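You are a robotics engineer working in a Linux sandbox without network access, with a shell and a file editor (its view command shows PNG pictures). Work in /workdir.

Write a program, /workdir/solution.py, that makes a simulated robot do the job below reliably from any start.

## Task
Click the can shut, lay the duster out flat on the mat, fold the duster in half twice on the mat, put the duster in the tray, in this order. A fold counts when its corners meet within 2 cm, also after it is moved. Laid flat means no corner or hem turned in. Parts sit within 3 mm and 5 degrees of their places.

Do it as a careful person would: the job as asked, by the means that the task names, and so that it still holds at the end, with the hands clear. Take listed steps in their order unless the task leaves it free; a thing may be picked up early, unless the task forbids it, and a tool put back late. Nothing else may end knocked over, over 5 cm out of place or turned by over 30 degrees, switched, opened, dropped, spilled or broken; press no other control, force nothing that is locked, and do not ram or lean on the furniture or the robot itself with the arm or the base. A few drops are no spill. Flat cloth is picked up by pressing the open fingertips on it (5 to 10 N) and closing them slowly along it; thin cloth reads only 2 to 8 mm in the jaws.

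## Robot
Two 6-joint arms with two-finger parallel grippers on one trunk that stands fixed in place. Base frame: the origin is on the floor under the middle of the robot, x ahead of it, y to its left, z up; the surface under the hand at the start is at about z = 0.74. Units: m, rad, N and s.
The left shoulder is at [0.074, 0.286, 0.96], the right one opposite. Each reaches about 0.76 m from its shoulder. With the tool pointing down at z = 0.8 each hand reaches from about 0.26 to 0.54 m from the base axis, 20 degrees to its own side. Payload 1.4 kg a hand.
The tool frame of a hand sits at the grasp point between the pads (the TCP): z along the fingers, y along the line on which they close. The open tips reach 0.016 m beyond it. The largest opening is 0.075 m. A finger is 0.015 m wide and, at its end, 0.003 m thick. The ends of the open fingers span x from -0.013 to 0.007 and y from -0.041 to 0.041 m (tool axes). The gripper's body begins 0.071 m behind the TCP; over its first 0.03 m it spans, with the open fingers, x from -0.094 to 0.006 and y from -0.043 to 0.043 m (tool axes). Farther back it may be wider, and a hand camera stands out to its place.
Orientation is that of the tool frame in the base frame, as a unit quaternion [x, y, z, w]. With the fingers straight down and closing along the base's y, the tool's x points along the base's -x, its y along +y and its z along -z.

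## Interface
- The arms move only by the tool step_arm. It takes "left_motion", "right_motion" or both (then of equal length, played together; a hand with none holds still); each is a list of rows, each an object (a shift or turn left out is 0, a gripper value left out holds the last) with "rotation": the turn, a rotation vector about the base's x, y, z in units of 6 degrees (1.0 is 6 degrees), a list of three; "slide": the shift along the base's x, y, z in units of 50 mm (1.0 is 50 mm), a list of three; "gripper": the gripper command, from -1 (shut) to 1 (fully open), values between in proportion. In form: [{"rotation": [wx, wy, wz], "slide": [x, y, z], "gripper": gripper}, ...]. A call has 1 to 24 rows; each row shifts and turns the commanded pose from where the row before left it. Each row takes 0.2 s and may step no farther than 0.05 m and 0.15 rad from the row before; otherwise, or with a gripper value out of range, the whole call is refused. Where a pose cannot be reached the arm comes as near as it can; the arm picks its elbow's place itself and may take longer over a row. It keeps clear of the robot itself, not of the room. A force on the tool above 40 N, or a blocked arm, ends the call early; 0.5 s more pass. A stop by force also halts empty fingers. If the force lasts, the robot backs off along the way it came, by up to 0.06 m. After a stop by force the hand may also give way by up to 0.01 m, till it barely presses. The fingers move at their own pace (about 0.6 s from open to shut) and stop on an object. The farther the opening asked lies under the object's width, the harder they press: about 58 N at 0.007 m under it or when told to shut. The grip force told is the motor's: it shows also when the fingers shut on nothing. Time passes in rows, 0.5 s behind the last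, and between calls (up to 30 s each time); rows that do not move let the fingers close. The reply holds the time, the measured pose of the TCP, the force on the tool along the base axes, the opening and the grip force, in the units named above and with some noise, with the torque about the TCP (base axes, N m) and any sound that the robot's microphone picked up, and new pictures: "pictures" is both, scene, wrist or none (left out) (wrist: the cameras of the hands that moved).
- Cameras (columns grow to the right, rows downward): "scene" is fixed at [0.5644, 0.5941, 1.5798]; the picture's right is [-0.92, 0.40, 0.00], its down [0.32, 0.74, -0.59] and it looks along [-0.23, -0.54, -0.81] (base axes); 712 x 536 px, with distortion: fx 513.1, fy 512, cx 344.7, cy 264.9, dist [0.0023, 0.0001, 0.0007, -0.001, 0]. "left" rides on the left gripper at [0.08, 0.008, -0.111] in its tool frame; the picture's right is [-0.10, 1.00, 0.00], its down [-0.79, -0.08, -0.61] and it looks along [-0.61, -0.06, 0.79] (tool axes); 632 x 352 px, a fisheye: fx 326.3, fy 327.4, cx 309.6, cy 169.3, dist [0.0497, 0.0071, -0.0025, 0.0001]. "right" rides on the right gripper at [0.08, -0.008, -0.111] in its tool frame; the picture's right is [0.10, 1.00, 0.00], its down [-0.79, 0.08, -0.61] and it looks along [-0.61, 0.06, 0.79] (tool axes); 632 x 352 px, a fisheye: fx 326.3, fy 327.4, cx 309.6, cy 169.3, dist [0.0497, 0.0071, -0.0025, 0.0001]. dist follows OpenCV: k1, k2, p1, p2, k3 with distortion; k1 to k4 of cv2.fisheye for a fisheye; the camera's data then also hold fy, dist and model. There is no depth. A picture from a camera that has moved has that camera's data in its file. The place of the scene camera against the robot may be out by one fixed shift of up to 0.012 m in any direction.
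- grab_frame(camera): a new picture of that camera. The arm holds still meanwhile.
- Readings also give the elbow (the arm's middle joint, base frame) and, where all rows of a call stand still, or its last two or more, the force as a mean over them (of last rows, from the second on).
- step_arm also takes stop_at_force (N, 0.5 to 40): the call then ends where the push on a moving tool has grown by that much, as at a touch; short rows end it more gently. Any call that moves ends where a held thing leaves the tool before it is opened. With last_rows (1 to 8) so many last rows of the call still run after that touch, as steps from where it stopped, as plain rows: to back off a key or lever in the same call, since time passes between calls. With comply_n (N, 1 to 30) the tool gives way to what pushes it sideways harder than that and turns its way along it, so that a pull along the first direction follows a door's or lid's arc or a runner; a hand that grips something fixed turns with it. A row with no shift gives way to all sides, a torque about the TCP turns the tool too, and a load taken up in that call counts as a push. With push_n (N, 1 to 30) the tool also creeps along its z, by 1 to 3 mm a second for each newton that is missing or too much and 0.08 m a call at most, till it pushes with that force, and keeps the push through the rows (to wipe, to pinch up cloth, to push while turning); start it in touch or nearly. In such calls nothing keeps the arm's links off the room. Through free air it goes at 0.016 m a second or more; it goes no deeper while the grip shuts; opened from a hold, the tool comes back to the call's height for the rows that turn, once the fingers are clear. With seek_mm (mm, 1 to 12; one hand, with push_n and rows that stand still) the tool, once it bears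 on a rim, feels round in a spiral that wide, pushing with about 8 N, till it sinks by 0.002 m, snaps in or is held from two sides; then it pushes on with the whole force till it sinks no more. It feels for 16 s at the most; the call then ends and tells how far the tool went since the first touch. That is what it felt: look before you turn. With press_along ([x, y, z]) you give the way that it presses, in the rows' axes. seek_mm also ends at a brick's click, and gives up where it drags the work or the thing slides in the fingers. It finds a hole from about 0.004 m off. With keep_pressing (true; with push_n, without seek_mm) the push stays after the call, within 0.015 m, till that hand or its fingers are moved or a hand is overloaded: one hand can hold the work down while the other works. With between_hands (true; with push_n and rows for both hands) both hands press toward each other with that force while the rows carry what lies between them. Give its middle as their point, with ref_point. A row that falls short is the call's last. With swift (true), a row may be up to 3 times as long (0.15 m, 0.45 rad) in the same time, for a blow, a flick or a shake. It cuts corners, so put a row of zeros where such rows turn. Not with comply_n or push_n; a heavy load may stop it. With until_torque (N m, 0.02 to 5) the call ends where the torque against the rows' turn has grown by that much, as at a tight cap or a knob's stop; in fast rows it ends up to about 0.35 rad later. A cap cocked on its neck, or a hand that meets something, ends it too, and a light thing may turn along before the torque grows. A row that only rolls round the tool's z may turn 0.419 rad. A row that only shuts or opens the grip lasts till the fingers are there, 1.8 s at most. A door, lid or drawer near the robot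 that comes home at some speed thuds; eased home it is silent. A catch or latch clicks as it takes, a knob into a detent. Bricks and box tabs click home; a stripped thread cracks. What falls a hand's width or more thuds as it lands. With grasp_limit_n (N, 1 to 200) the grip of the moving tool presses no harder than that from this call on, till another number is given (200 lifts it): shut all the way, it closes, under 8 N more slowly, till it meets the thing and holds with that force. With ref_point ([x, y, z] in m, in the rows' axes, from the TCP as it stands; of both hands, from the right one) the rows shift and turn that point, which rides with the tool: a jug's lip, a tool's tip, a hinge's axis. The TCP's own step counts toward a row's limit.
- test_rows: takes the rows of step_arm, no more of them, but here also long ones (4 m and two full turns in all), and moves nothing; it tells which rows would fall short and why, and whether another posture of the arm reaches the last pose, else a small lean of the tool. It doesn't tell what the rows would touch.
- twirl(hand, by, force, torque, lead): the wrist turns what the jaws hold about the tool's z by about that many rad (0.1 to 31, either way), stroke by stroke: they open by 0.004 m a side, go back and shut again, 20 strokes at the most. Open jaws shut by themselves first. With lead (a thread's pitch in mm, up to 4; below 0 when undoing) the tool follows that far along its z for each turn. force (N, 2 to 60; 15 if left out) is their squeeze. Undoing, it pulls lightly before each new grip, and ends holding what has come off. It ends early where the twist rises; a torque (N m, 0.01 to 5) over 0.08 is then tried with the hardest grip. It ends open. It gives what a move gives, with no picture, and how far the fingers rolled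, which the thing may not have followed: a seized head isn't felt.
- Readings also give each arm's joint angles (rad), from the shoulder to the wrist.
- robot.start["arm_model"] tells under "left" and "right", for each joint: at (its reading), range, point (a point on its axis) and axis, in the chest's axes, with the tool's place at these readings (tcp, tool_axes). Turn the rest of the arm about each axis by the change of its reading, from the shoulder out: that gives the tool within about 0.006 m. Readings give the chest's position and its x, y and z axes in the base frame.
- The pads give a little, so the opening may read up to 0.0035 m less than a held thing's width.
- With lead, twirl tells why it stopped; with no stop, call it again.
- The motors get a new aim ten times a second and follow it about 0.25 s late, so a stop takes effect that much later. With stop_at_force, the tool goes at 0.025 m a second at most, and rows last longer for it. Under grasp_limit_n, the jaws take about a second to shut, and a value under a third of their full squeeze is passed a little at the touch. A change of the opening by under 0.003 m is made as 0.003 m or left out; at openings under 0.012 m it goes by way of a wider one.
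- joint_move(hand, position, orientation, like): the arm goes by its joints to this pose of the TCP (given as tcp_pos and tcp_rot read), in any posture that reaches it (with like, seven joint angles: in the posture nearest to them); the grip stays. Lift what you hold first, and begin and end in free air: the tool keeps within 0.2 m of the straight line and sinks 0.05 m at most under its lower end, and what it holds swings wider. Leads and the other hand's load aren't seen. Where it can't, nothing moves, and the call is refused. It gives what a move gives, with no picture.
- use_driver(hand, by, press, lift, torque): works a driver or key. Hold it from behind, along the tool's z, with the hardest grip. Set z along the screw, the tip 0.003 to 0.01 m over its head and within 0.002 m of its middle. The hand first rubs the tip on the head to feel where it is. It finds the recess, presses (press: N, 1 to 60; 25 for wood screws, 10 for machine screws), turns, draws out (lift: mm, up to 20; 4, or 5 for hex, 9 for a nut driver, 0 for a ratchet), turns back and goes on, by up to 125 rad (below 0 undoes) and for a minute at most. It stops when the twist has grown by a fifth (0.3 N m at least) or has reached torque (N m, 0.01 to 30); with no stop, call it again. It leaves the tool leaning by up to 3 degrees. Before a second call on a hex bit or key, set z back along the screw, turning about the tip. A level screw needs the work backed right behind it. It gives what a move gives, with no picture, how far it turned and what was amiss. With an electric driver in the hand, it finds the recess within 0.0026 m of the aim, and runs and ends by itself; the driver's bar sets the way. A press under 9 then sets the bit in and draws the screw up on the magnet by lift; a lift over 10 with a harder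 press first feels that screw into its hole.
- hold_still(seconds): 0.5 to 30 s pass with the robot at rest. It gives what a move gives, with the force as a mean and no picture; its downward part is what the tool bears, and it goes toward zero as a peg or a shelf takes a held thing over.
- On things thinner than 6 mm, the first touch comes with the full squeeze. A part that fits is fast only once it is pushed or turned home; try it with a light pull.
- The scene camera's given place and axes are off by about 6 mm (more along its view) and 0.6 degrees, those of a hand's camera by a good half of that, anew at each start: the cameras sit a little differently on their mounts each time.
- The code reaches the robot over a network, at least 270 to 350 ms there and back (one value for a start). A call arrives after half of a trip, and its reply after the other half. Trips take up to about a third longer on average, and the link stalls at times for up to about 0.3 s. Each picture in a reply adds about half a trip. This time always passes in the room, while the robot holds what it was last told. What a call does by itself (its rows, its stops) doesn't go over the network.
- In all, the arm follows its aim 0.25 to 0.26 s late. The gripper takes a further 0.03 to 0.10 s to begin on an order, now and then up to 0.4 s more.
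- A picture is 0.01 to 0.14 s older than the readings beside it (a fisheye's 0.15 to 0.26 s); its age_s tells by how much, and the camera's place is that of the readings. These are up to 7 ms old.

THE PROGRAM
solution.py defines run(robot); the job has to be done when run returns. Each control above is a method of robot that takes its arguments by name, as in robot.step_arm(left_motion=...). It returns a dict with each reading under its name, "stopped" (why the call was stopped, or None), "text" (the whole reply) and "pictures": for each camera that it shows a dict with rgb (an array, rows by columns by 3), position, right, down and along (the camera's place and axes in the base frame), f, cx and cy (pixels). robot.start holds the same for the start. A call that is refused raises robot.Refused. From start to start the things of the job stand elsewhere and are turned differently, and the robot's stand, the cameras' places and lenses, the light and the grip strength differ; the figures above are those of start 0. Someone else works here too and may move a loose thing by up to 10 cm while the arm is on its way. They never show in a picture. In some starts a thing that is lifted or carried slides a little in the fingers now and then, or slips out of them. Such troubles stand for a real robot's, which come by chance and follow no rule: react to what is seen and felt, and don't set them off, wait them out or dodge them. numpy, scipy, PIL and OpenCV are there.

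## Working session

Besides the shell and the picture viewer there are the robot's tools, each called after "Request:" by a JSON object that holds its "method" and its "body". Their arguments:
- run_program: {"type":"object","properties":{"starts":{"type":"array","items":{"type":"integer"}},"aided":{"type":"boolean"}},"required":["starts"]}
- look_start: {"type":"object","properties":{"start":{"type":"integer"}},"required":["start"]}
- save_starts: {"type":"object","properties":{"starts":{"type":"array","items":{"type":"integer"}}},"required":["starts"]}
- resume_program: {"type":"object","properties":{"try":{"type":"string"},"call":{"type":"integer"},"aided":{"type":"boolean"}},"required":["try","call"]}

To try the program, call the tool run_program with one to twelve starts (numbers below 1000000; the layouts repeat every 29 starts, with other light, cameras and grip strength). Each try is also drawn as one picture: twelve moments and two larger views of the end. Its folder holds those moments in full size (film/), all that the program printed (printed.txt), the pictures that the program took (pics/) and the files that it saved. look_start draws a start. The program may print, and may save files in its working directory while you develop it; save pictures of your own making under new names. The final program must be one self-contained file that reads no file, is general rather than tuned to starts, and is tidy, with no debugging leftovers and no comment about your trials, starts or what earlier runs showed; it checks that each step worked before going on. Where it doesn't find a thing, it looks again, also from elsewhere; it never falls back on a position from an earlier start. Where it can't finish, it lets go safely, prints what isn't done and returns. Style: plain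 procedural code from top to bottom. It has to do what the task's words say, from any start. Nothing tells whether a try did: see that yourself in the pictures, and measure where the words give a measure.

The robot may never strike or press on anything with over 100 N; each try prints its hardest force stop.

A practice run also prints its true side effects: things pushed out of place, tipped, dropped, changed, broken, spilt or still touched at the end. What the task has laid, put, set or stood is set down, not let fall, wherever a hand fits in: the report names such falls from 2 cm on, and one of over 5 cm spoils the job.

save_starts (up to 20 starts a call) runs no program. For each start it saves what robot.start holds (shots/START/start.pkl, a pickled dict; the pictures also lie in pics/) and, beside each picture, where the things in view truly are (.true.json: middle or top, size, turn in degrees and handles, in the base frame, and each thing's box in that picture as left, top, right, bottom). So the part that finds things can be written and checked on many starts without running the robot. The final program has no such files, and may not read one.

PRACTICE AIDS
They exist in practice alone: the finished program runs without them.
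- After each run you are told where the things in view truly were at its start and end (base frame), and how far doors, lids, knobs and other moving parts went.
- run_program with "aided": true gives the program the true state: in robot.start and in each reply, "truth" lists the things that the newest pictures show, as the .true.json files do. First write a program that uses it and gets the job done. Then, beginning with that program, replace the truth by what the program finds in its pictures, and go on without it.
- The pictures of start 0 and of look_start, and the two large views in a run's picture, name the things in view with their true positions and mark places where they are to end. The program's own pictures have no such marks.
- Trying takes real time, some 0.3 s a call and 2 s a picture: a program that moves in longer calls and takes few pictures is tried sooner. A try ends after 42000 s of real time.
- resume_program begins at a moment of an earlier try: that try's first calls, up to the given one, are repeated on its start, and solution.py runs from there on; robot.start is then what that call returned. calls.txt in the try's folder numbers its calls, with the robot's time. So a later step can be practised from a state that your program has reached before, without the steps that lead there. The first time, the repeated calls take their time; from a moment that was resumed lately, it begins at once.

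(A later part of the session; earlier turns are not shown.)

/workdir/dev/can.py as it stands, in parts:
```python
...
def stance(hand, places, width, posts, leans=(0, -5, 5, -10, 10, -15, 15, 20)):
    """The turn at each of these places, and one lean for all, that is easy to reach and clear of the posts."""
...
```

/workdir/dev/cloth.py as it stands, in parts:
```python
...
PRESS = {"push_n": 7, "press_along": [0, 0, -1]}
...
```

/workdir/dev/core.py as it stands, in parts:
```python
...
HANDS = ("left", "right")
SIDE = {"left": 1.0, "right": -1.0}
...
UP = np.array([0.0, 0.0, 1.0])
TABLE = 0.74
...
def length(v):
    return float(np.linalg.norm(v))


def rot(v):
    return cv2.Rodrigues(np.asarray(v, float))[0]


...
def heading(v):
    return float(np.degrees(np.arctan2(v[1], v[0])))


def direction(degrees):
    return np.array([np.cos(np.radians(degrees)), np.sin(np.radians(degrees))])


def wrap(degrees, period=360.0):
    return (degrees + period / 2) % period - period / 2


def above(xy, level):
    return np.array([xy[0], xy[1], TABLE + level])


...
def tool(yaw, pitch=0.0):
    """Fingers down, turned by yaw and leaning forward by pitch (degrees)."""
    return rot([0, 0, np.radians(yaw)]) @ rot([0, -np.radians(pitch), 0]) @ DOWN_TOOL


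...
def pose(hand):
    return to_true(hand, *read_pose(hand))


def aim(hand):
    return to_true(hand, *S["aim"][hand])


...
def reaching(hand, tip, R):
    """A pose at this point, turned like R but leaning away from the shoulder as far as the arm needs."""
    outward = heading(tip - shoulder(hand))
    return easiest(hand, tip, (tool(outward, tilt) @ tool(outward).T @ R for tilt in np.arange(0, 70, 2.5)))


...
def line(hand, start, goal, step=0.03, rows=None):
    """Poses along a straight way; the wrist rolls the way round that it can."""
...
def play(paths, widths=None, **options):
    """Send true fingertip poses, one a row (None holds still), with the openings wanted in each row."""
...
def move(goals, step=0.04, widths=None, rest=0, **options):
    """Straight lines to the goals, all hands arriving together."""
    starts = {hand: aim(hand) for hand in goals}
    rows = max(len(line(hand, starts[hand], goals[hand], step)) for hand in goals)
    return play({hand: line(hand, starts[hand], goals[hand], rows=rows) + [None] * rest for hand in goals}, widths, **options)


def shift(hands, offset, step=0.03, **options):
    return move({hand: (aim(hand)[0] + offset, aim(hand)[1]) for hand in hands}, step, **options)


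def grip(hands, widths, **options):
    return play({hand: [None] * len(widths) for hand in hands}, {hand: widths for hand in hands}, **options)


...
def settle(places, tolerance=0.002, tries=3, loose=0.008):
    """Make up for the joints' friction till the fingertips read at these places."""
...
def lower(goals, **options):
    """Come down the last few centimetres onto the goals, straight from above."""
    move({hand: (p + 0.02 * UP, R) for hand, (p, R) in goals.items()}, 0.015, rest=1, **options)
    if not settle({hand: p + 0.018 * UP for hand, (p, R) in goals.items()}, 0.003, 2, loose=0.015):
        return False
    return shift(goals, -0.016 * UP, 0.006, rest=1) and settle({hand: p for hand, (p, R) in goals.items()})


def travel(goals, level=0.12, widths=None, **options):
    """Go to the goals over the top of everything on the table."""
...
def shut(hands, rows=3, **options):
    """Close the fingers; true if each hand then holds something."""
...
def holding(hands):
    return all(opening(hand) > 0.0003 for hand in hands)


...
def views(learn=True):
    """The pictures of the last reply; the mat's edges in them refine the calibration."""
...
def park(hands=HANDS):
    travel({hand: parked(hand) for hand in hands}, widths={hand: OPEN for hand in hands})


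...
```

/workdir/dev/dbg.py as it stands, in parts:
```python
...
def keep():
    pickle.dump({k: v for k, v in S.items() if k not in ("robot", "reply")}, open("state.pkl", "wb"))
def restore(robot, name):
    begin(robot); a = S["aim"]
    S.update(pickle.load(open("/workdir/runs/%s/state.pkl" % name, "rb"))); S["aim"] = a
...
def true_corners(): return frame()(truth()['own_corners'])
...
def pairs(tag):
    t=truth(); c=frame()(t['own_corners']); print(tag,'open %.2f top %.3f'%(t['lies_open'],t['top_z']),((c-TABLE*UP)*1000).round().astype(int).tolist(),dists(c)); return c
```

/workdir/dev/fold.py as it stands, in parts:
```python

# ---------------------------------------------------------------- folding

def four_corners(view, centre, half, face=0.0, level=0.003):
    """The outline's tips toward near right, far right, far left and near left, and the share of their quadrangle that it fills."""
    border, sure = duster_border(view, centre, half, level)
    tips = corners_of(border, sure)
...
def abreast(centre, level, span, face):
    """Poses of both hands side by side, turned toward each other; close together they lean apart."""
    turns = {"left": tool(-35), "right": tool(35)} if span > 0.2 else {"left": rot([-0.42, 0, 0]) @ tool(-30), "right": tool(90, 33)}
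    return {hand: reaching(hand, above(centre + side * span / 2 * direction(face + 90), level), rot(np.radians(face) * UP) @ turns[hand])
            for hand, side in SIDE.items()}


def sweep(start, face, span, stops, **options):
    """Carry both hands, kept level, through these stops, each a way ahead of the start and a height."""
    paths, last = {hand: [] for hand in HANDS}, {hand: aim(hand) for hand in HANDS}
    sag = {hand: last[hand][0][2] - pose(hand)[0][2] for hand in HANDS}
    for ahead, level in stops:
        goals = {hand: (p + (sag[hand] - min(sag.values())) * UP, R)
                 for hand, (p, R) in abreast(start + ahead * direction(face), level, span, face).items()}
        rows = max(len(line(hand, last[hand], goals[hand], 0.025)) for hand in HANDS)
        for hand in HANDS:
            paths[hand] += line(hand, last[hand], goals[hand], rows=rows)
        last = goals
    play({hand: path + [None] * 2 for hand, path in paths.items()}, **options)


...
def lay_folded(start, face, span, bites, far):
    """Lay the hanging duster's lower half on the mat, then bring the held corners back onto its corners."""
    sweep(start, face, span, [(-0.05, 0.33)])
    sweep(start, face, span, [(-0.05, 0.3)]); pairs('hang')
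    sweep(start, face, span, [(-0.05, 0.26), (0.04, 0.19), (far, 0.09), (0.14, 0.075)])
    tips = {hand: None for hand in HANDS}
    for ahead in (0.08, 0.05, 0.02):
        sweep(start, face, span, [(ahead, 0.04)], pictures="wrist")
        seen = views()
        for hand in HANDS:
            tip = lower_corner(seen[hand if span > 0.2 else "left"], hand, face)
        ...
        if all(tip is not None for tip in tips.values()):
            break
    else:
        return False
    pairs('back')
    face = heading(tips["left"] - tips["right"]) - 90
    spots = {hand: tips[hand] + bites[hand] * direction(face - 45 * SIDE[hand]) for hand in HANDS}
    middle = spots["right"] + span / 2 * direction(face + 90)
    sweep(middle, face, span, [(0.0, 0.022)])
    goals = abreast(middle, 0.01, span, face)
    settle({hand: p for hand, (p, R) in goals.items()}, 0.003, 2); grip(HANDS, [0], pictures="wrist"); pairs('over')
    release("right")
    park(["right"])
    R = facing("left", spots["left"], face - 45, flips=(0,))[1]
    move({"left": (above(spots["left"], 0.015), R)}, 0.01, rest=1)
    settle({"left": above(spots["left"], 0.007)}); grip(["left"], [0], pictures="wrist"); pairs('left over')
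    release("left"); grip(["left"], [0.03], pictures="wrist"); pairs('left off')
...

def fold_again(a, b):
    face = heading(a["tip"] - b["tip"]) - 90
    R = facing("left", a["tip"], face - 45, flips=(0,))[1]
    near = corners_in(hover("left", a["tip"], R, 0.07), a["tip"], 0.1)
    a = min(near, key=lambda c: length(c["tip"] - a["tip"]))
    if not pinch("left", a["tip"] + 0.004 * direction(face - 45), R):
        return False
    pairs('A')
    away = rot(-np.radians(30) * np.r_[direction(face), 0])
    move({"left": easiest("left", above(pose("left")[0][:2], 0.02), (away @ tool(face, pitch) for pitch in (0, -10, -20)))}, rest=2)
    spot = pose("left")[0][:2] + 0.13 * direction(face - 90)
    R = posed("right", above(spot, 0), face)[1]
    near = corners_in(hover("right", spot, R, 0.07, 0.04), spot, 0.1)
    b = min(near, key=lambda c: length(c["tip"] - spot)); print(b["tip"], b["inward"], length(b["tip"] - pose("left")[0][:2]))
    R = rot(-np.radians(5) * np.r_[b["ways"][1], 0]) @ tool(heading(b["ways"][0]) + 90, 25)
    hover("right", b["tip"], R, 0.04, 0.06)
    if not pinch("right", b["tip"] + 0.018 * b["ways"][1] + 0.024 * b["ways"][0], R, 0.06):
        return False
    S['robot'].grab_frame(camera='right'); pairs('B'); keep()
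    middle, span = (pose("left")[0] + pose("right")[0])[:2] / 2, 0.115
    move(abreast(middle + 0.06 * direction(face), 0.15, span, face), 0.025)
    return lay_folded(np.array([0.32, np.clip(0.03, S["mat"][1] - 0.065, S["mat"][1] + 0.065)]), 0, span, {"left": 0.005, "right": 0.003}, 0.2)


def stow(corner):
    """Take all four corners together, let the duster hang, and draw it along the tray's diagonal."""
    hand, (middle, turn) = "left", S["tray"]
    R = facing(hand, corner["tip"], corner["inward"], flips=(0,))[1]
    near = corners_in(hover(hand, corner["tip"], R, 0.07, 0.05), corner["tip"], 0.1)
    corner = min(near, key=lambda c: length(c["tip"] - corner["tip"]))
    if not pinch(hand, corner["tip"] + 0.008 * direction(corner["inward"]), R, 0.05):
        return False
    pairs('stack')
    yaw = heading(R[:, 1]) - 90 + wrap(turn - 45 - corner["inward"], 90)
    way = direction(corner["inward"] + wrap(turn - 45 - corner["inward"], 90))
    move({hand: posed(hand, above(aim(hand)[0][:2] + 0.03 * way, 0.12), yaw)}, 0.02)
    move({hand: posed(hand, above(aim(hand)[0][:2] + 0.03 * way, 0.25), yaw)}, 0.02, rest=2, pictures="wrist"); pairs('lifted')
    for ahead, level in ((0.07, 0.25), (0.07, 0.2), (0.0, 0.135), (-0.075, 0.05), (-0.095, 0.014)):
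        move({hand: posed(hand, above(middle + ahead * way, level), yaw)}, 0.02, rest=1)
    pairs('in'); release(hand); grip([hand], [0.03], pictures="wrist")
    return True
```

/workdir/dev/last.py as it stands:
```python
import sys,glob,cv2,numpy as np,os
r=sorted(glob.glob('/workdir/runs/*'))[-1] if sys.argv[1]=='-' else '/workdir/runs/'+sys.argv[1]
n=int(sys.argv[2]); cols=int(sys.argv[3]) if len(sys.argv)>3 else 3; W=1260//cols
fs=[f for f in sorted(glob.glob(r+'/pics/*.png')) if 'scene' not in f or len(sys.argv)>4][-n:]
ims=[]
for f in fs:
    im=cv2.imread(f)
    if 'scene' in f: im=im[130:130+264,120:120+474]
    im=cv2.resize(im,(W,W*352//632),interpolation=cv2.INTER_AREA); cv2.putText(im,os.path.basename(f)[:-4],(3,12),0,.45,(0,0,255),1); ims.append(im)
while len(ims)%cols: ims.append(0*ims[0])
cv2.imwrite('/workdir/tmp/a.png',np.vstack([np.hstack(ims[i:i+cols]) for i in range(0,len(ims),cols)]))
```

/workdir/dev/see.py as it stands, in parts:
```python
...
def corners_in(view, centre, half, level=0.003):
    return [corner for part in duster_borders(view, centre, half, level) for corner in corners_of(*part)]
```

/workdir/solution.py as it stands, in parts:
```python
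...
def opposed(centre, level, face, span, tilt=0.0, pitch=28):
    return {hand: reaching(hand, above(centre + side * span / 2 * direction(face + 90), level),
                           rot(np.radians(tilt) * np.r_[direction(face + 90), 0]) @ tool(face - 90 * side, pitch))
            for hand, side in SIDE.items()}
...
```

View /workdir/tmp/a.png

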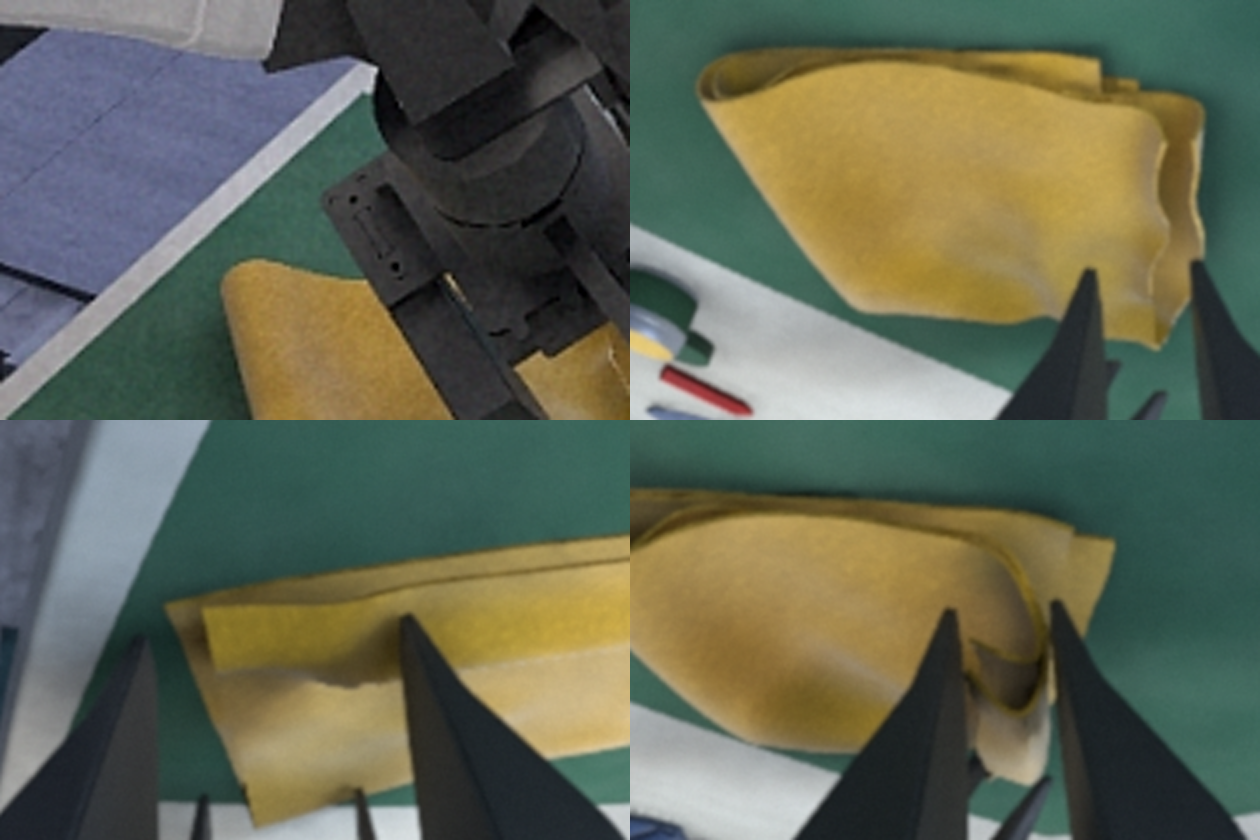

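```bash
cd /workdir/dev && cp fold.py fold_old.py && python3 - <<'EOF'
s=open('fold.py').read()
i=s.index('def fold_again'); j=s.index('def stow')
new='''def opposed(centre, level, span, face, tilt=0.0):
    """Poses of both hands facing each other along a hem; with a tilt below 0 the rear fingers are the lower ones."""
    return {hand: reaching(hand, above(centre + side * span / 2 * direction(face + 90), level),
                           rot(np.radians(tilt) * np.r_[direction(face + 90), 0]) @ tool(face - 90 * side, 27))
            for hand, side in SIDE.items()}


def scoop(goals, width=0.05):
    """Set the lower finger on the mat before a hem, so that in closing it pushes up every layer."""
    if not lower(goals, widths={hand: width for hand in goals}):
        return False
    move({hand: ((aim(hand)[0] + above(pose(hand)[0], aim(hand)[0][2] - TABLE)) / 2, aim(hand)[1]) for hand in goals})
    grip(goals, [width] * 5, pictures="wrist", **PRESS)
    play({hand: line(hand, aim(hand), (aim(hand)[0] - 0.004 * UP, aim(hand)[1]), rows=6) for hand in goals},
         {hand: np.linspace(width, 0, 7)[1:] for hand in goals})
    shut(goals, 1)
    shift(goals, 0.035 * UP, 0.012, rest=1, pictures="wrist")
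    return holding(goals)


def end_corner(view, spot, inward, reach=0.05):
    """The outermost square corner near a spot that opens about this way, or None."""
    tips = [c["tip"] for c in corners_in(view, spot, 0.12) if abs(wrap(c["inward"] - inward)) < 30
            and 55 < c["angle"] < 125 and max(c["hems"]) > 0.02 and length(c["tip"] - spot) < reach]
    print(view["name"], spot, tips)
    return min(tips, key=lambda tip: tip @ direction(inward), default=None)


def fold_again(near, face):
    """Take the strip's near end in both hands and carry it over onto the far end."""
    travel(opposed((near["left"] + near["right"]) / 2, 0.07, 0.2, face), widths={hand: 0.05 for hand in HANDS}, pictures="wrist")
    near = {hand: end_corner(view, near[hand], face - 45 * SIDE[hand]) for hand, view in views().items()}
    if any(tip is None for tip in near.values()):
        return False
    face, span = heading(near["left"] - near["right"]) - 90, length(near["left"] - near["right"]) - 0.034
    start = (near["left"] + near["right"]) / 2 + 0.019 * direction(face)
    if not scoop(opposed(start, 0.011, span, face, -10)):
        return False
    pairs('pinched')
    way = direction(face)
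    sweep(opposed, start, face, span, [(-0.025, 0.06), (-0.05, 0.12)]); pairs('pulled')
    sweep(opposed, start, face, span, [(0.02, 0.125), (0.1, 0.06)], pictures="wrist"); pairs('coming')
    far = {hand: end_corner(view, start + 0.18 * way + 0.07 * SIDE[hand] * direction(face + 90), face - 180 + 45 * SIDE[hand], 0.07)
           for hand, view in views().items()}
    if any(tip is None for tip in far.values()):
        return False
    face = heading(far["left"] - far["right"]) - 90
    end = far["left"] - (0.017 + span / 2) * direction(face + 90) - 0.03 * direction(face)
    sweep(opposed, end, face, span, [(0.0, 0.025)])
    settle({hand: p for hand, (p, R) in opposed(end, 0.012, span, face).items()}, 0.003, 2); grip(HANDS, [0], pictures="wrist"); pairs('over')
    grip(HANDS, [0.02] * 4)
    shift(HANDS, np.r_[0.055 * direction(face), -0.002], 0.008, rest=1, pictures="wrist"); pairs('swept')
    shift(HANDS, 0.07 * UP, 0.02, rest=1, pictures="wrist")
    return True


'''
s=s[:i]+new+s[j:]
s=s.replace('def sweep(start, face, span, stops','def sweep(stance, start, face, span, stops').replace('in abreast(start + ahead * direction(face), level, span, face).items()','in stance(start + ahead * direction(face), level, span, face).items()')
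s=s.replace('sweep(start, face, span, [','sweep(abreast, start, face, span, [').replace('sweep(middle, face','sweep(abreast, middle, face')
open('fold.py','w').write(s)
EOF
cat > e25.py <<'EOF'
def run(robot):
    restore(robot,'038_start5')
    c=true_corners(); face=heading(c[3]-c[2]); a=(c[1,:2]+c[2,:2])/2
    print(fold_again({'left':a,'right':a+0.145*direction(face-90)},face)); park(); pairs('done'); keep()
EOF
./mk.sh core.py things.py can.py tray.py see.py cloth.py fold.py dbg.py e25.py
```

```text
dups ['play']
shadow stance in sweep
```

Request:
{"method": "resume_program", "body": {"try": "038_start5", "call": 114, "aided": true}}

```text
start 5: the program ran to its end; ended at 257 s after 9 calls; force stops 0; side effects: none; picture: runs/049_start5/film.png
truly, at the start (base frame, m): wax can middle [0.385, -0.018, 0.759], turned 49.0 degrees; wax can lid middle [0.328, -0.136, 0.746], turned 102.0 degrees; duster middle [0.566, -0.032, 0.761], its own corners [[0.52, 0.029, 0.741], [0.477, -0.042, 0.762], [0.624, -0.02, 0.742], [0.635, 0.037, 0.754]], 22% lying open; mat top [0.46, 0.205, 0.74], turned -90.0 degrees; tray top [0.529, 0.399, 0.744], turned -69.0 degrees; crayon middle [0.371, -0.261, 0.748], turned -20.0 degrees; tray middle [0.529, 0.399, 0.755], turned -69.0 degrees
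truly, at the end (base frame, m): wax can middle [0.306, -0.043, 0.759], turned 45.0 degrees; wax can lid middle [0.328, -0.136, 0.746], turned 102.0 degrees; duster middle [0.439, 0.18, 0.743], its own corners [[0.525, 0.317, 0.749], [0.282, 0.164, 0.746], [0.275, 0.163, 0.743], [0.531, 0.315, 0.741]], 51% lying open; mat top [0.46, 0.205, 0.74], turned -90.0 degrees; tray top [0.503, 0.522, 0.744], turned -90.0 degrees; crayon middle [0.371, -0.261, 0.748], turned -20.0 degrees; blue shorts middle [0.475, -0.525, 0.766], its own corners (two of the hem, then the upper outer ends) [[0.503, -0.448, 0.741], [0.511, -0.625, 0.741], [0.47, -0.514, 0.761], [0.5, -0.505, 0.768]], the middle of its top edge [0.515, -0.454, 0.765], 21% lying open; tray middle [0.503, 0.522, 0.755], turned -90.0 degrees
right [0.355 0.038] [array([0.345, 0.052])]
left [0.281 0.162] [array([0.277, 0.162])]
False
done open 0.51 top 0.757 [[528, 315, 9], [285, 163, 6], [278, 162, 3], [534, 313, 1]] [29, 1, 30, 1, 29, 29]
```

```bash
cd /workdir/dev && cut -c1-330 ../runs/049_start5/log.txt; cat mk.sh
```

```text
244 travel<fold_again l [265 185  73] d[ 2  1 -3] y-58 p26 r0.2 f[0 0 2] o50.0 r [374   9  81] d[ -5   5 -11] y-240 p26 r-1.1 f[ 0 -1  0] o49.7  
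247 lower<scoop l [286 167  28] d[ 16 -10   3] y-58 p22 r8.9 f[-1  3  2] o50.0 r [355  69  30] d[-2  7  1] y-238 p25 r-9.9 f[ 1 -3  1] o49.7  
248 settle<lower l [286 169  21] d[ 32 -21  10] y-59 p20 r8.2 f[-5  6  0] o50.0 r [358  65  23] d[-8 19  7] y-238 p24 r-10.0 f[ 2 -6  1] o49.7  
249 settle<lower l [285 170  21] d[0 0 0] y-59 p19 r8.1 f[0 2 1] o50.0 r [359  63  23] d[0 0 0] y-238 p23 r-10.0 f[ 1 -1  0] o49.7 STOP stopped in row 1 (left hand): the arm was blocked (hand on the other arm); the commanded pose is now the measu  left hand out of reach, approached as far as the arm can: row 1 (row 1: the arm wo
256 travel<park l [217 410 228] d[3 0 2] y20 p0 r0.7 f[-2 -1 -2] o75.1 r [ 218 -408  226] d[ 2 -2  4] y-20 p0 r-0.4 f[-2  2 -2] o74.8   stops so far: 1
#!/bin/bash
cd /workdir/dev; cat "$@" > ../solution.py; python3 - <<'P'
import ast,builtins,collections
src=open('/workdir/solution.py').read(); t=ast.parse(src)
c=collections.Counter(n.name for n in t.body if isinstance(n,ast.FunctionDef))
print('dups',[k for k,v in c.items() if v>1])
g={}; exec(src,g)
import symtable
def walk(s):
    for y in s.get_symbols():
        if y.is_global() and y.is_referenced() and y.get_name() not in g and not hasattr(builtins,y.get_name()): print('undefined',y.get_name(),'in',s.get_name())
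        if s.get_type()=='function' and y.is_local() and y.get_name() in c: print('shadow',y.get_name(),'in',s.get_name())
    for k in s.get_children(): walk(k)
walk(symtable.symtable(src,'s','exec'))
P
```

```bash
cd /workdir/dev && python3 - <<'EOF'
s=open('fold.py').read()
s=s.replace("tool(face - 90 * side, 27))","tool(face - 90 * side, 31))")
s=s.replace('''    face, span = heading(near["left"] - near["right"]) - 90, length(near["left"] - near["right"]) - 0.034
    start = (near["left"] + near["right"]) / 2 + 0.019 * direction(face)
''','''    face, span = heading(near["left"] - near["right"]) - 90, 0.118
    start = near["left"] - (0.01 + span / 2) * direction(face + 90) + 0.019 * direction(face)
''')
s=s.replace("(0.017 + span / 2)","(0.01 + span / 2)").replace("def sweep(stance,","def sweep(hold,").replace("in stance(start + ahead","in hold(start + ahead")
open('fold.py','w').write(s)
EOF
./mk.sh core.py things.py can.py tray.py see.py cloth.py fold.py dbg.py e25.py
```

```text
dups ['play']
```

Request:
{"method": "resume_program", "body": {"try": "038_start5", "call": 114, "aided": true}}

```text
start 5: the program ran to its end; ended at 275 s after 20 calls; force stops 0; side effects: none; picture: runs/050_start5/film.png
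truly, at the start (base frame, m): wax can middle [0.385, -0.018, 0.759], turned 49.0 degrees; wax can lid middle [0.328, -0.136, 0.746], turned 102.0 degrees; duster middle [0.566, -0.032, 0.761], its own corners [[0.52, 0.029, 0.741], [0.477, -0.042, 0.762], [0.624, -0.02, 0.742], [0.635, 0.037, 0.754]], 22% lying open; mat top [0.46, 0.205, 0.74], turned -90.0 degrees; tray top [0.529, 0.399, 0.744], turned -69.0 degrees; crayon middle [0.371, -0.261, 0.748], turned -20.0 degrees; tray middle [0.529, 0.399, 0.755], turned -69.0 degrees
truly, at the end (base frame, m): wax can middle [0.306, -0.043, 0.759], turned 46.0 degrees; wax can lid middle [0.328, -0.136, 0.746], turned 102.0 degrees; duster middle [0.403, 0.145, 0.751], its own corners [[0.429, 0.259, 0.748], [0.413, 0.231, 0.754], [0.328, 0.059, 0.741], [0.44, 0.26, 0.741]], 33% lying open; mat top [0.46, 0.205, 0.74], turned -90.0 degrees; tray top [0.503, 0.522, 0.744], turned -90.0 degrees; crayon middle [0.371, -0.261, 0.748], turned -20.0 degrees; blue shorts middle [0.475, -0.525, 0.766], its own corners (two of the hem, then the upper outer ends) [[0.503, -0.448, 0.741], [0.511, -0.625, 0.741], [0.47, -0.514, 0.761], [0.5, -0.505, 0.768]], the middle of its top edge [0.515, -0.454, 0.765], 21% lying open; tray middle [0.503, 0.522, 0.755], turned -90.0 degrees
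right [0.355 0.038] [array([0.345, 0.052])]
left [0.281 0.162] [array([0.277, 0.162])]
pinched open 0.50 top 0.772 [[510, 316, 8], [294, 162, 28], [279, 158, 1], [519, 314, 1]] [27, 3, 29, 1, 28, 27]
pulled open 0.41 top 0.869 [[434, 259, 8], [250, 137, 118], [256, 50, 1], [445, 260, 1]] [25, 15, 28, 1, 28, 26]
coming open 0.33 top 0.826 [[431, 258, 8], [371, 215, 62], [333, 60, 1], [443, 258, 1]] [9, 17, 23, 1, 22, 10]
right [0.52  0.148] []
left [0.446 0.267] [array([0.44 , 0.264])]
False
done open 0.33 top 0.811 [[431, 257, 8], [415, 229, 14], [330, 58, 1], [442, 258, 1]] [3, 19, 23, 1, 22, 4]
```

```bash
cd /workdir/dev && python3 last.py - 8 3; cut -c1-200 ../runs/050_start5/log.txt | head -12
```

```text
244 travel<fold_again l [265 186  73] d[ 2  0 -3] y-58 p30 r-0.1 f[0 0 2] o50.0 r [375   9  81] d[ -6   5 -11] y-240 p30 r-1.1 f[1 0 0] o49.7  
247 lower<scoop l [296 160  35] d[ 3  4 -4] y-58 p30 r9.6 f[0 0 2] o50.0 r [358  67  33] d[ 2 -4 -2] y-238 p31 r-11.1 f[0 1 1] o49.7  
248 settle<lower l [299 163  30] d[ 3  5 -5] y-57 p30 r9.9 f[ 0 -1  2] o50.0 r [360  65  30] d[ 3 -7 -3] y-238 p31 r-11.3 f[0 0 2] o49.7  
250 lower<scoop l [298 164  13] d[ 4  4 -4] y-57 p30 r9.8 f[ 1 -1  2] o50.0 r [360  66  14] d[ 2 -7 -4] y-238 p31 r-11.3 f[0 0 1] o49.7  
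251 settle<lower l [299 163  11] d[ 3  4 -5] y-57 p30 r9.8 f[0 0 2] o50.0 r [359  64  11] d[ 4 -8 -4] y-238 p31 r-11.3 f[ 1 -1  1] o49.7  
252 scoop<fold_again l [298 163  11] d[ 3  3 -4] y-58 p30 r9.9 f[1 0 1] o50.0 r [358  65  10] d[ 3 -5 -3] y-238 p31 r-11.3 f[1 0 1] o49.7  
254 scoop<fold_again l [297 163   4] d[ 3  2 -9] y-58 p30 r9.8 f[-5  5 21] o49.7 r [359  66   7] d[ 2 -6 -9] y-238 p31 r-11.5 f[-1 -3  7] o49.7  
257 scoop<fold_again l [299 153   0] d[ 1 13 -9] y-58 p33 r9.2 f[-3  0  8] o1.4 r [360  71   3] d[  1 -12  -9] y-239 p32 r-12.2 f[-2 -2  7] o1.9  
258 shut<scoop l [299 153   0] d[ 1 13 -9] y-58 p33 r9.2 f[-4  1  9] o1.4 r [360  71   3] d[  1 -12  -9] y-239 p32 r-12.2 f[-1 -2  7] o1.9  
260 scoop<fold_again l [297 158  27] d[ 3  7 -1] y-58 p31 r9.7 f[ 0 -2 -3] o1.1 r [352  65   9] d[ 9 -5 21] y-238 p32 r-10.0 f[ 0  1 -2] o1.9  
263 sweep<fold_again l [254 131 119] d[2 6 1] y-58 p32 r-0.2 f[ 1  0 -2] o1.1 r [313  42 120] d[ 5 -5 21] y-238 p31 r-0.6 f[0 1 0] o1.9  
266 sweep<fold_again l [374 212  61] d[10  3 -1] y-57 p30 r-0.3 f[-2 -1  0] o1.1 r [433 117  75] d[13 -2  5] y-238 p33 r-9.9 f[-6 -2  0] o1.9  
```

View /workdir/tmp/a.png

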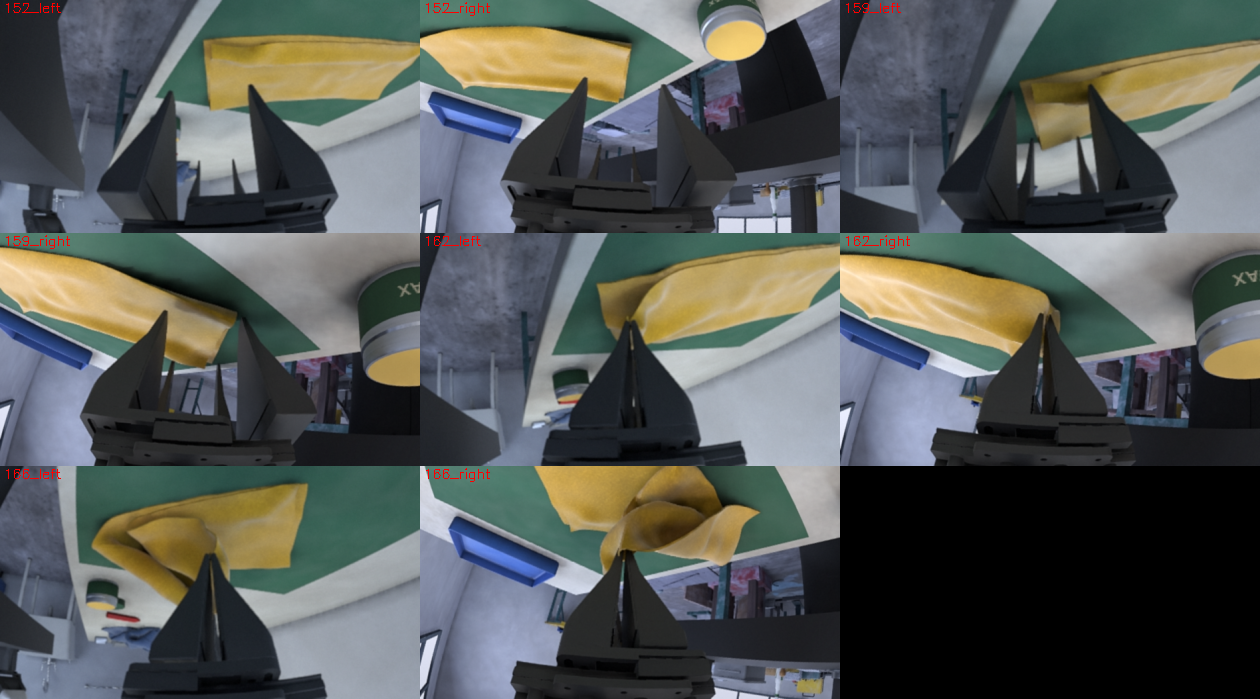

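```bash
cd /workdir/dev && python3 - <<'EOF'
s=open('fold.py').read()
i=s.index('def scoop'); j=s.index('def end_corner')
s=s[:i]+'''def scoop(goals, way):
    """Set the lower finger on the mat before a hem, so that in closing it pushes up every layer."""
    if not lower(goals):
        return False
    move({hand: ((aim(hand)[0] + above(pose(hand)[0], aim(hand)[0][2] - TABLE)) / 2, aim(hand)[1]) for hand in goals})
    for hand in goals:
        grip([hand], [WIDE] * 5, **PRESS)
    play({hand: line(hand, aim(hand), (aim(hand)[0] + np.r_[0.008 * way, -0.003], aim(hand)[1]), rows=6) for hand in goals},
         {hand: np.linspace(WIDE, 0, 7)[1:] for hand in goals})
    shut(goals, 1)
    shift(goals, 0.035 * UP, 0.012, rest=1, pictures="wrist")
    return holding(goals)


'''+s[j:]
s=s.replace("# ---------------------------------------------------------------- folding\n","# ---------------------------------------------------------------- folding\n\nWIDE = 0.064\n\n")
s=s.replace("widths={hand: 0.05 for hand in HANDS}","widths={hand: WIDE for hand in HANDS}").replace("- 90, 0.118","- 90, 0.122").replace("+ 0.019 * direction(face)","+ 0.023 * direction(face)")
s=s.replace("scoop(opposed(start, 0.011, span, face, -10))","scoop(opposed(start, 0.011, span, face, -8), direction(face))").replace("    way = direction(face)\n","    way, span = direction(face), 0.114\n")
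s=s.replace("(0.01 + span / 2) * direction(face + 90) - 0.03 *","(0.016 + span / 2) * direction(face + 90) - 0.036 *").replace("0.055 * direction(face), -0.002","0.062 * direction(face), -0.002")
open('fold.py','w').write(s)
EOF
./mk.sh core.py things.py can.py tray.py see.py cloth.py fold.py dbg.py e25.py
```

```text
dups ['play']
```

Request:
{"method": "resume_program", "body": {"try": "038_start5", "call": 114, "aided": true}}

```text
start 5: the program ran to its end; ended at 278 s after 23 calls; force stops 0; side effects: none; picture: runs/051_start5/film.png
truly, at the start (base frame, m): wax can middle [0.385, -0.018, 0.759], turned 49.0 degrees; wax can lid middle [0.328, -0.136, 0.746], turned 102.0 degrees; duster middle [0.566, -0.032, 0.761], its own corners [[0.52, 0.029, 0.741], [0.477, -0.042, 0.762], [0.624, -0.02, 0.742], [0.635, 0.037, 0.754]], 22% lying open; mat top [0.46, 0.205, 0.74], turned -90.0 degrees; tray top [0.529, 0.399, 0.744], turned -69.0 degrees; crayon middle [0.371, -0.261, 0.748], turned -20.0 degrees; tray middle [0.529, 0.399, 0.755], turned -69.0 degrees
truly, at the end (base frame, m): wax can middle [0.306, -0.043, 0.759], turned 45.0 degrees; wax can lid middle [0.328, -0.136, 0.746], turned 102.0 degrees; duster middle [0.411, 0.157, 0.746], its own corners [[0.438, 0.273, 0.749], [0.432, 0.233, 0.762], [0.366, 0.217, 0.746], [0.443, 0.272, 0.741]], 32% lying open; mat top [0.46, 0.205, 0.74], turned -90.0 degrees; tray top [0.503, 0.522, 0.744], turned -90.0 degrees; crayon middle [0.371, -0.261, 0.748], turned -20.0 degrees; blue shorts middle [0.475, -0.525, 0.766], its own corners (two of the hem, then the upper outer ends) [[0.503, -0.448, 0.741], [0.511, -0.625, 0.741], [0.47, -0.514, 0.761], [0.5, -0.505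, 0.768]], the middle of its top edge [0.515, -0.454, 0.765], 21% lying open; tray middle [0.503, 0.522, 0.755], turned -90.0 degrees
right [0.355 0.038] [array([0.345, 0.052])]
left [0.281 0.162] [array([0.277, 0.162])]
pinched open 0.49 top 0.769 [[517, 315, 8], [299, 172, 25], [287, 155, 3], [522, 313, 1]] [26, 3, 28, 1, 28, 27]
pulled open 0.43 top 0.871 [[442, 272, 9], [252, 141, 115], [232, 90, 55], [447, 270, 1]] [25, 8, 29, 1, 28, 26]
coming open 0.33 top 0.813 [[441, 271, 9], [374, 216, 62], [342, 186, 42], [446, 269, 1]] [10, 5, 14, 1, 14, 11]
right [0.524 0.148] []
left [0.451 0.268] [array([0.443, 0.274])]
False
done open 0.32 top 0.783 [[441, 272, 9], [435, 232, 22], [369, 216, 6], [446, 271, 1]] [4, 7, 9, 1, 9, 5]
```

```bash
cd /workdir/dev && python3 last.py - 12 4; cut -c1-200 $(ls -d ../runs/* | tail -1)/log.txt | tail -16
```

```text
244 travel<fold_again l [265 186  73] d[ 2  0 -3] y-58 p30 r-0.1 f[0 0 2] o64.0 r [375   9  81] d[ -6   5 -11] y-240 p30 r-1.1 f[1 0 0] o63.7  
247 lower<scoop l [297 163  33] d[ 5  3 -2] y-58 p30 r7.3 f[0 0 2] o64.0 r [365  66  34] d[ 1 -4 -3] y-238 p31 r-9.4 f[0 1 1] o63.7  
248 settle<lower l [299 167  28] d[ 8  1 -1] y-58 p29 r7.2 f[-1 -1  1] o64.0 r [366  64  30] d[ 2 -7 -4] y-238 p31 r-9.5 f[0 0 2] o63.7  
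249 settle<lower l [299 167  28] d[11  0  0] y-58 p29 r7.4 f[-3  0  1] o64.0 r [364  62  27] d[ 3 -7 -2] y-238 p31 r-9.1 f[0 0 0] o63.7  
251 lower<scoop l [303 165  15] d[ 7  2 -4] y-58 p30 r7.5 f[0 0 2] o64.0 r [365  63  13] d[ 3 -8 -4] y-238 p31 r-9.4 f[0 0 1] o63.7  
252 settle<lower l [306 165  13] d[ 3  3 -5] y-58 p30 r7.7 f[1 0 2] o64.0 r [365  62  12] d[ 3 -8 -5] y-238 p31 r-9.4 f[0 0 2] o63.7  
253 settle<lower l [303 166  10] d[ 2  3 -5] y-58 p30 r7.7 f[ 0 -1  2] o64.0 r [365  62  10] d[ 4 -8 -4] y-238 p31 r-9.3 f[0 0 2] o63.7  
254 scoop<fold_again l [303 165  10] d[ 2  3 -5] y-58 p30 r7.7 f[0 0 1] o64.0 r [364  63  10] d[ 3 -5 -4] y-238 p31 r-9.4 f[0 0 2] o63.7  
256 scoop<fold_again l [301 165   3] d[ 2  2 -8] y-58 p30 r7.6 f[-6  5 20] o63.7  
258 scoop<fold_again r [364  64   7] d[ 3 -6 -9] y-238 p31 r-9.4 f[ 0 -3  7] o63.7  
260 scoop<fold_again l [307 158   0] d[ 3 14 -8] y-58 p33 r6.8 f[-3 -1  5] o1.9 r [366  70   3] d[ 8 -8 -8] y-238 p32 r-8.8 f[-4 -3  7] o5.7  
262 shut<scoop l [307 158   0] d[ 3 14 -8] y-58 p33 r6.8 f[-4  0  5] o1.9 r [366  70   3] d[ 8 -8 -8] y-238 p32 r-8.8 f[-4 -2  7] o5.7  
263 scoop<fold_again l [301 170  23] d[10  2  4] y-58 p30 r7.1 f[ 0 -1 -1] o1.9 r [365  64   9] d[ 9 -2 21] y-238 p32 r-8.0 f[ 0  1 -1] o4.9  
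266 sweep<fold_again l [256 136 115] d[6 0 5] y-58 p30 r-0.3 f[ 0  0 -2] o1.9 r [324  42 122] d[-3 -3 16] y-238 p31 r-1.2 f[3 2 0] o1.9  
270 sweep<fold_again l [376 215  60] d[13 -1  0] y-57 p29 r-0.9 f[-3  0  1] o1.9 r [439 115  62] d[10  3  9] y-239 p32 r-9.5 f[-3 -3  0] o1.9  
278 travel<park l [215 407 228] d[5 3 2] y20 p-1 r-0.1 f[-3 -1 -2] o75.1 r [ 214 -409  215] d[ 6 -1 15] y-20 p-0 r-1.1 f[-2  0 -1] o75.1  
```

View /workdir/tmp/a.png

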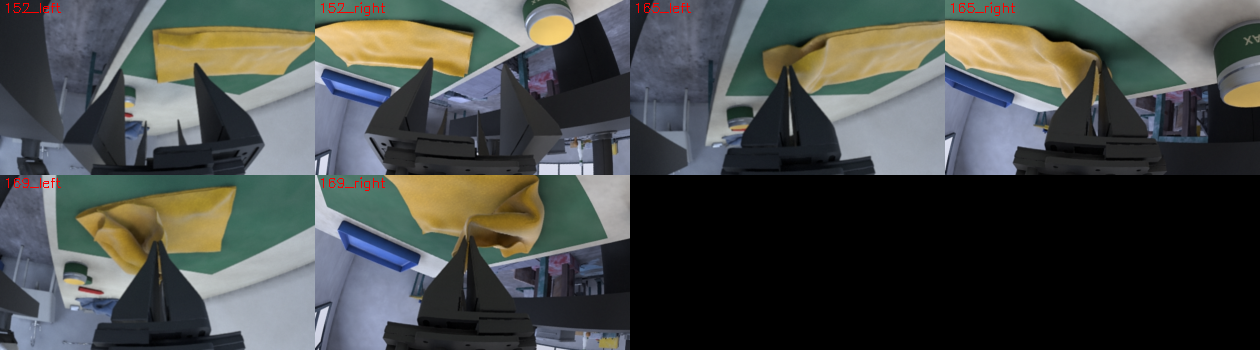

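```bash
cd /workdir/dev && python3 - <<'EOF'
s=open('fold.py').read()
s=s.replace("- 90, 0.122","- 90, 0.114").replace("(0.01 + span / 2) * direction(face + 90) + 0.023","(0.019 + span / 2) * direction(face + 90) + 0.023").replace("direction(face), 0.114\n","direction(face), 0.108\n").replace("(0.016 + span / 2)","(0.02 + span / 2)")
s=s.replace('''    if any(tip is None for tip in far.values()):
        return False
    face = heading(far["left"] - far["right"]) - 90
''','''    if far["left"] is None:
        return False
    if far["right"] is not None:
        face = heading(far["left"] - far["right"]) - 90
''')
open('fold.py','w').write(s)
EOF
./mk.sh core.py things.py can.py tray.py see.py cloth.py fold.py dbg.py e25.py
```

```text
dups ['play']
```

Request:
{"method": "resume_program", "body": {"try": "038_start5", "call": 114, "aided": true}}

```text
start 5: the program ran to its end; ended at 288 s after 29 calls; force stops 1, the hardest at 44 N; side effects: none; picture: runs/052_start5/film.png
truly, at the start (base frame, m): wax can middle [0.385, -0.018, 0.759], turned 49.0 degrees; wax can lid middle [0.328, -0.136, 0.746], turned 102.0 degrees; duster middle [0.566, -0.032, 0.761], its own corners [[0.52, 0.029, 0.741], [0.477, -0.042, 0.762], [0.624, -0.02, 0.742], [0.635, 0.037, 0.754]], 22% lying open; mat top [0.46, 0.205, 0.74], turned -90.0 degrees; tray top [0.529, 0.399, 0.744], turned -69.0 degrees; crayon middle [0.371, -0.261, 0.748], turned -20.0 degrees; tray middle [0.529, 0.399, 0.755], turned -69.0 degrees
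truly, at the end (base frame, m): wax can middle [0.306, -0.043, 0.759], turned 45.0 degrees; wax can lid middle [0.328, -0.136, 0.746], turned 102.0 degrees; duster middle [0.426, 0.167, 0.745], its own corners [[0.435, 0.271, 0.749], [0.418, 0.25, 0.753], [0.382, 0.189, 0.748], [0.438, 0.27, 0.741]], 28% lying open; mat top [0.46, 0.205, 0.74], turned -90.0 degrees; tray top [0.503, 0.522, 0.744], turned -90.0 degrees; tray middle [0.503, 0.522, 0.755], turned -90.0 degrees; crayon middle [0.371, -0.261, 0.748], turned -20.0 degrees
right [0.355 0.038] [array([0.345, 0.052])]
left [0.281 0.162] [array([0.277, 0.162])]
pinched open 0.50 top 0.785 [[513, 306, 8], [291, 158, 33], [270, 148, 4], [519, 305, 1]] [27, 4, 29, 1, 29, 27]
pulled open 0.43 top 0.872 [[437, 267, 8], [257, 139, 115], [230, 101, 64], [444, 266, 1]] [25, 7, 28, 1, 27, 25]
coming open 0.31 top 0.820 [[437, 267, 8], [379, 216, 61], [329, 141, 25], [443, 266, 1]] [9, 10, 17, 1, 17, 10]
right [0.527 0.144] []
left [0.453 0.263] [array([0.44 , 0.271])]
over open 0.28 top 0.769 [[439, 267, 10], [416, 243, 14], [379, 188, 9], [442, 266, 1]] [3, 7, 10, 1, 10, 4]
swept open 0.27 top 0.769 [[437, 270, 9], [419, 250, 13], [387, 187, 8], [440, 269, 1]] [3, 7, 10, 1, 10, 3]
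True
done open 0.28 top 0.769 [[437, 270, 9], [420, 249, 13], [384, 188, 8], [440, 269, 1]] [3, 7, 10, 1, 10, 3]
```

```bash
cd /workdir/dev && python3 last.py - 12 4; cut -c1-200 $(ls -d ../runs/* | tail -1)/log.txt | tail -16
```

```text
252 settle<lower l [306 158  11] d[ 4  4 -4] y-57 p30 r7.7 f[1 0 2] o64.0 r [366  61  10] d[ 5 -9 -4] y-238 p31 r-9.3 f[0 0 1] o63.7  
253 scoop<fold_again l [306 157  11] d[ 2  3 -4] y-57 p30 r7.7 f[ 1 -1  1] o64.0 r [365  62  10] d[ 4 -5 -3] y-238 p31 r-9.4 f[ 0 -1  1] o63.7  
255 scoop<fold_again l [306 157   3] d[ 2  3 -9] y-57 p30 r7.6 f[-5  5 20] o63.7  
257 scoop<fold_again r [364  62   7] d[ 4 -6 -9] y-238 p31 r-9.3 f[-1 -3  7] o63.7  
258 scoop<fold_again l [301 147   1] d[0 0 0] y-59 p32 r5.0 f[-1  0  3] o7.6 r [357  59   5] d[0 0 0] y-239 p32 r-6.8 f[0 1 1] o10.8 STOP stopped in row 5 (left hand): the force on the tool passed its
264 shut<scoop l [302 147   1] d[0 0 0] y-59 p32 r5.1 f[-1  1  1] o2.7 r [359  64   9] d[-2 -5 -5] y-239 p33 r-7.9 f[1 1 4] o3.0   stops so far: 1, the hardest at 44 N
266 scoop<fold_again l [296 151  31] d[ 5 -4  5] y-59 p31 r4.6 f[ 0  0 -2] o2.2 r [350  55  26] d[ 7  4 14] y-239 p32 r-5.4 f[ 0  0 -1] o2.7   stops so far: 1, the hardest at 44 N
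269 sweep<fold_again l [264 130 114] d[ 2 -1  6] y-59 p31 r-0.2 f[ 0  0 -2] o2.2 r [324  38 120] d[-2 -1  9] y-238 p31 r0.2 f[ 2  2 -2] o2.7   stops so far: 1, the hardest at 44 N
272 sweep<fold_again l [385 211  58] d[ 9 -3  2] y-58 p29 r-0.8 f[-2  0  1] o2.2 r [444 113  67] d[ 6  3 -4] y-239 p33 r-9.0 f[-2  0  0] o2.7   stops so far: 1, the hardest at 44 N
275 sweep<fold_again l [411 238  29] d[10 -3  1] y-58 p29 r-0.8 f[-3 -1  1] o2.2 r [476 146  38] d[  1  -2 -13] y-239 p33 r-20.0 f[0 0 1] o2.7   stops so far: 1, the hardest at 44 N
277 settle<fold_again l [420 237  12] d[10 -4  1] y-58 p29 r-0.8 f[-3  1  1] o2.4 r [477 143  12] d[  0  -2 -12] y-239 p33 r-19.9 f[0 0 2] o2.7   stops so far: 1, the hardest at 44 N
278 fold_again<run l [420 237  13] d[10 -4  1] y-58 p29 r-0.8 f[-2 -1  1] o2.4 r [477 144  12] d[  0  -3 -13] y-239 p33 r-20.0 f[0 2 1] o2.7   stops so far: 1, the hardest at 44 N
280 fold_again<run l [421 237  13] d[ 9 -4  0] y-58 p29 r-0.7 f[-2 -1  1] o20.3 r [477 144  12] d[  0  -3 -13] y-239 p33 r-20.0 f[0 1 1] o19.7   stops so far: 1, the hardest at 44 N
282 fold_again<run l [467 260  15] d[16  5 -4] y-58 p30 r0.7 f[-3  0  1] o20.3 r [514 167  12] d[0 0 0] y-239 p33 r-21.1 f[-2 -1  2] o19.7   right hand out of reach, approached as far as the arm can: 
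285 fold_again<run l [465 260  68] d[17  4 13] y-58 p29 r-0.5 f[ 0  0 -2] o20.3 r [503 155  24] d[0 0 0] y-239 p33 r-17.4 f[-1  0 -2] o19.7   right hand out of reach, approached as far as the arm can:
287 travel<park l [462 260  90] d[-242  150  140] y-58 p29 r-0.9 f[ 1  0 -1] o75.1 r [503 155  52] d[0 0 0] y-239 p33 r-17.9 f[ 1  2 -1] o74.8   right hand out of reach, approached as far as the arm c
```

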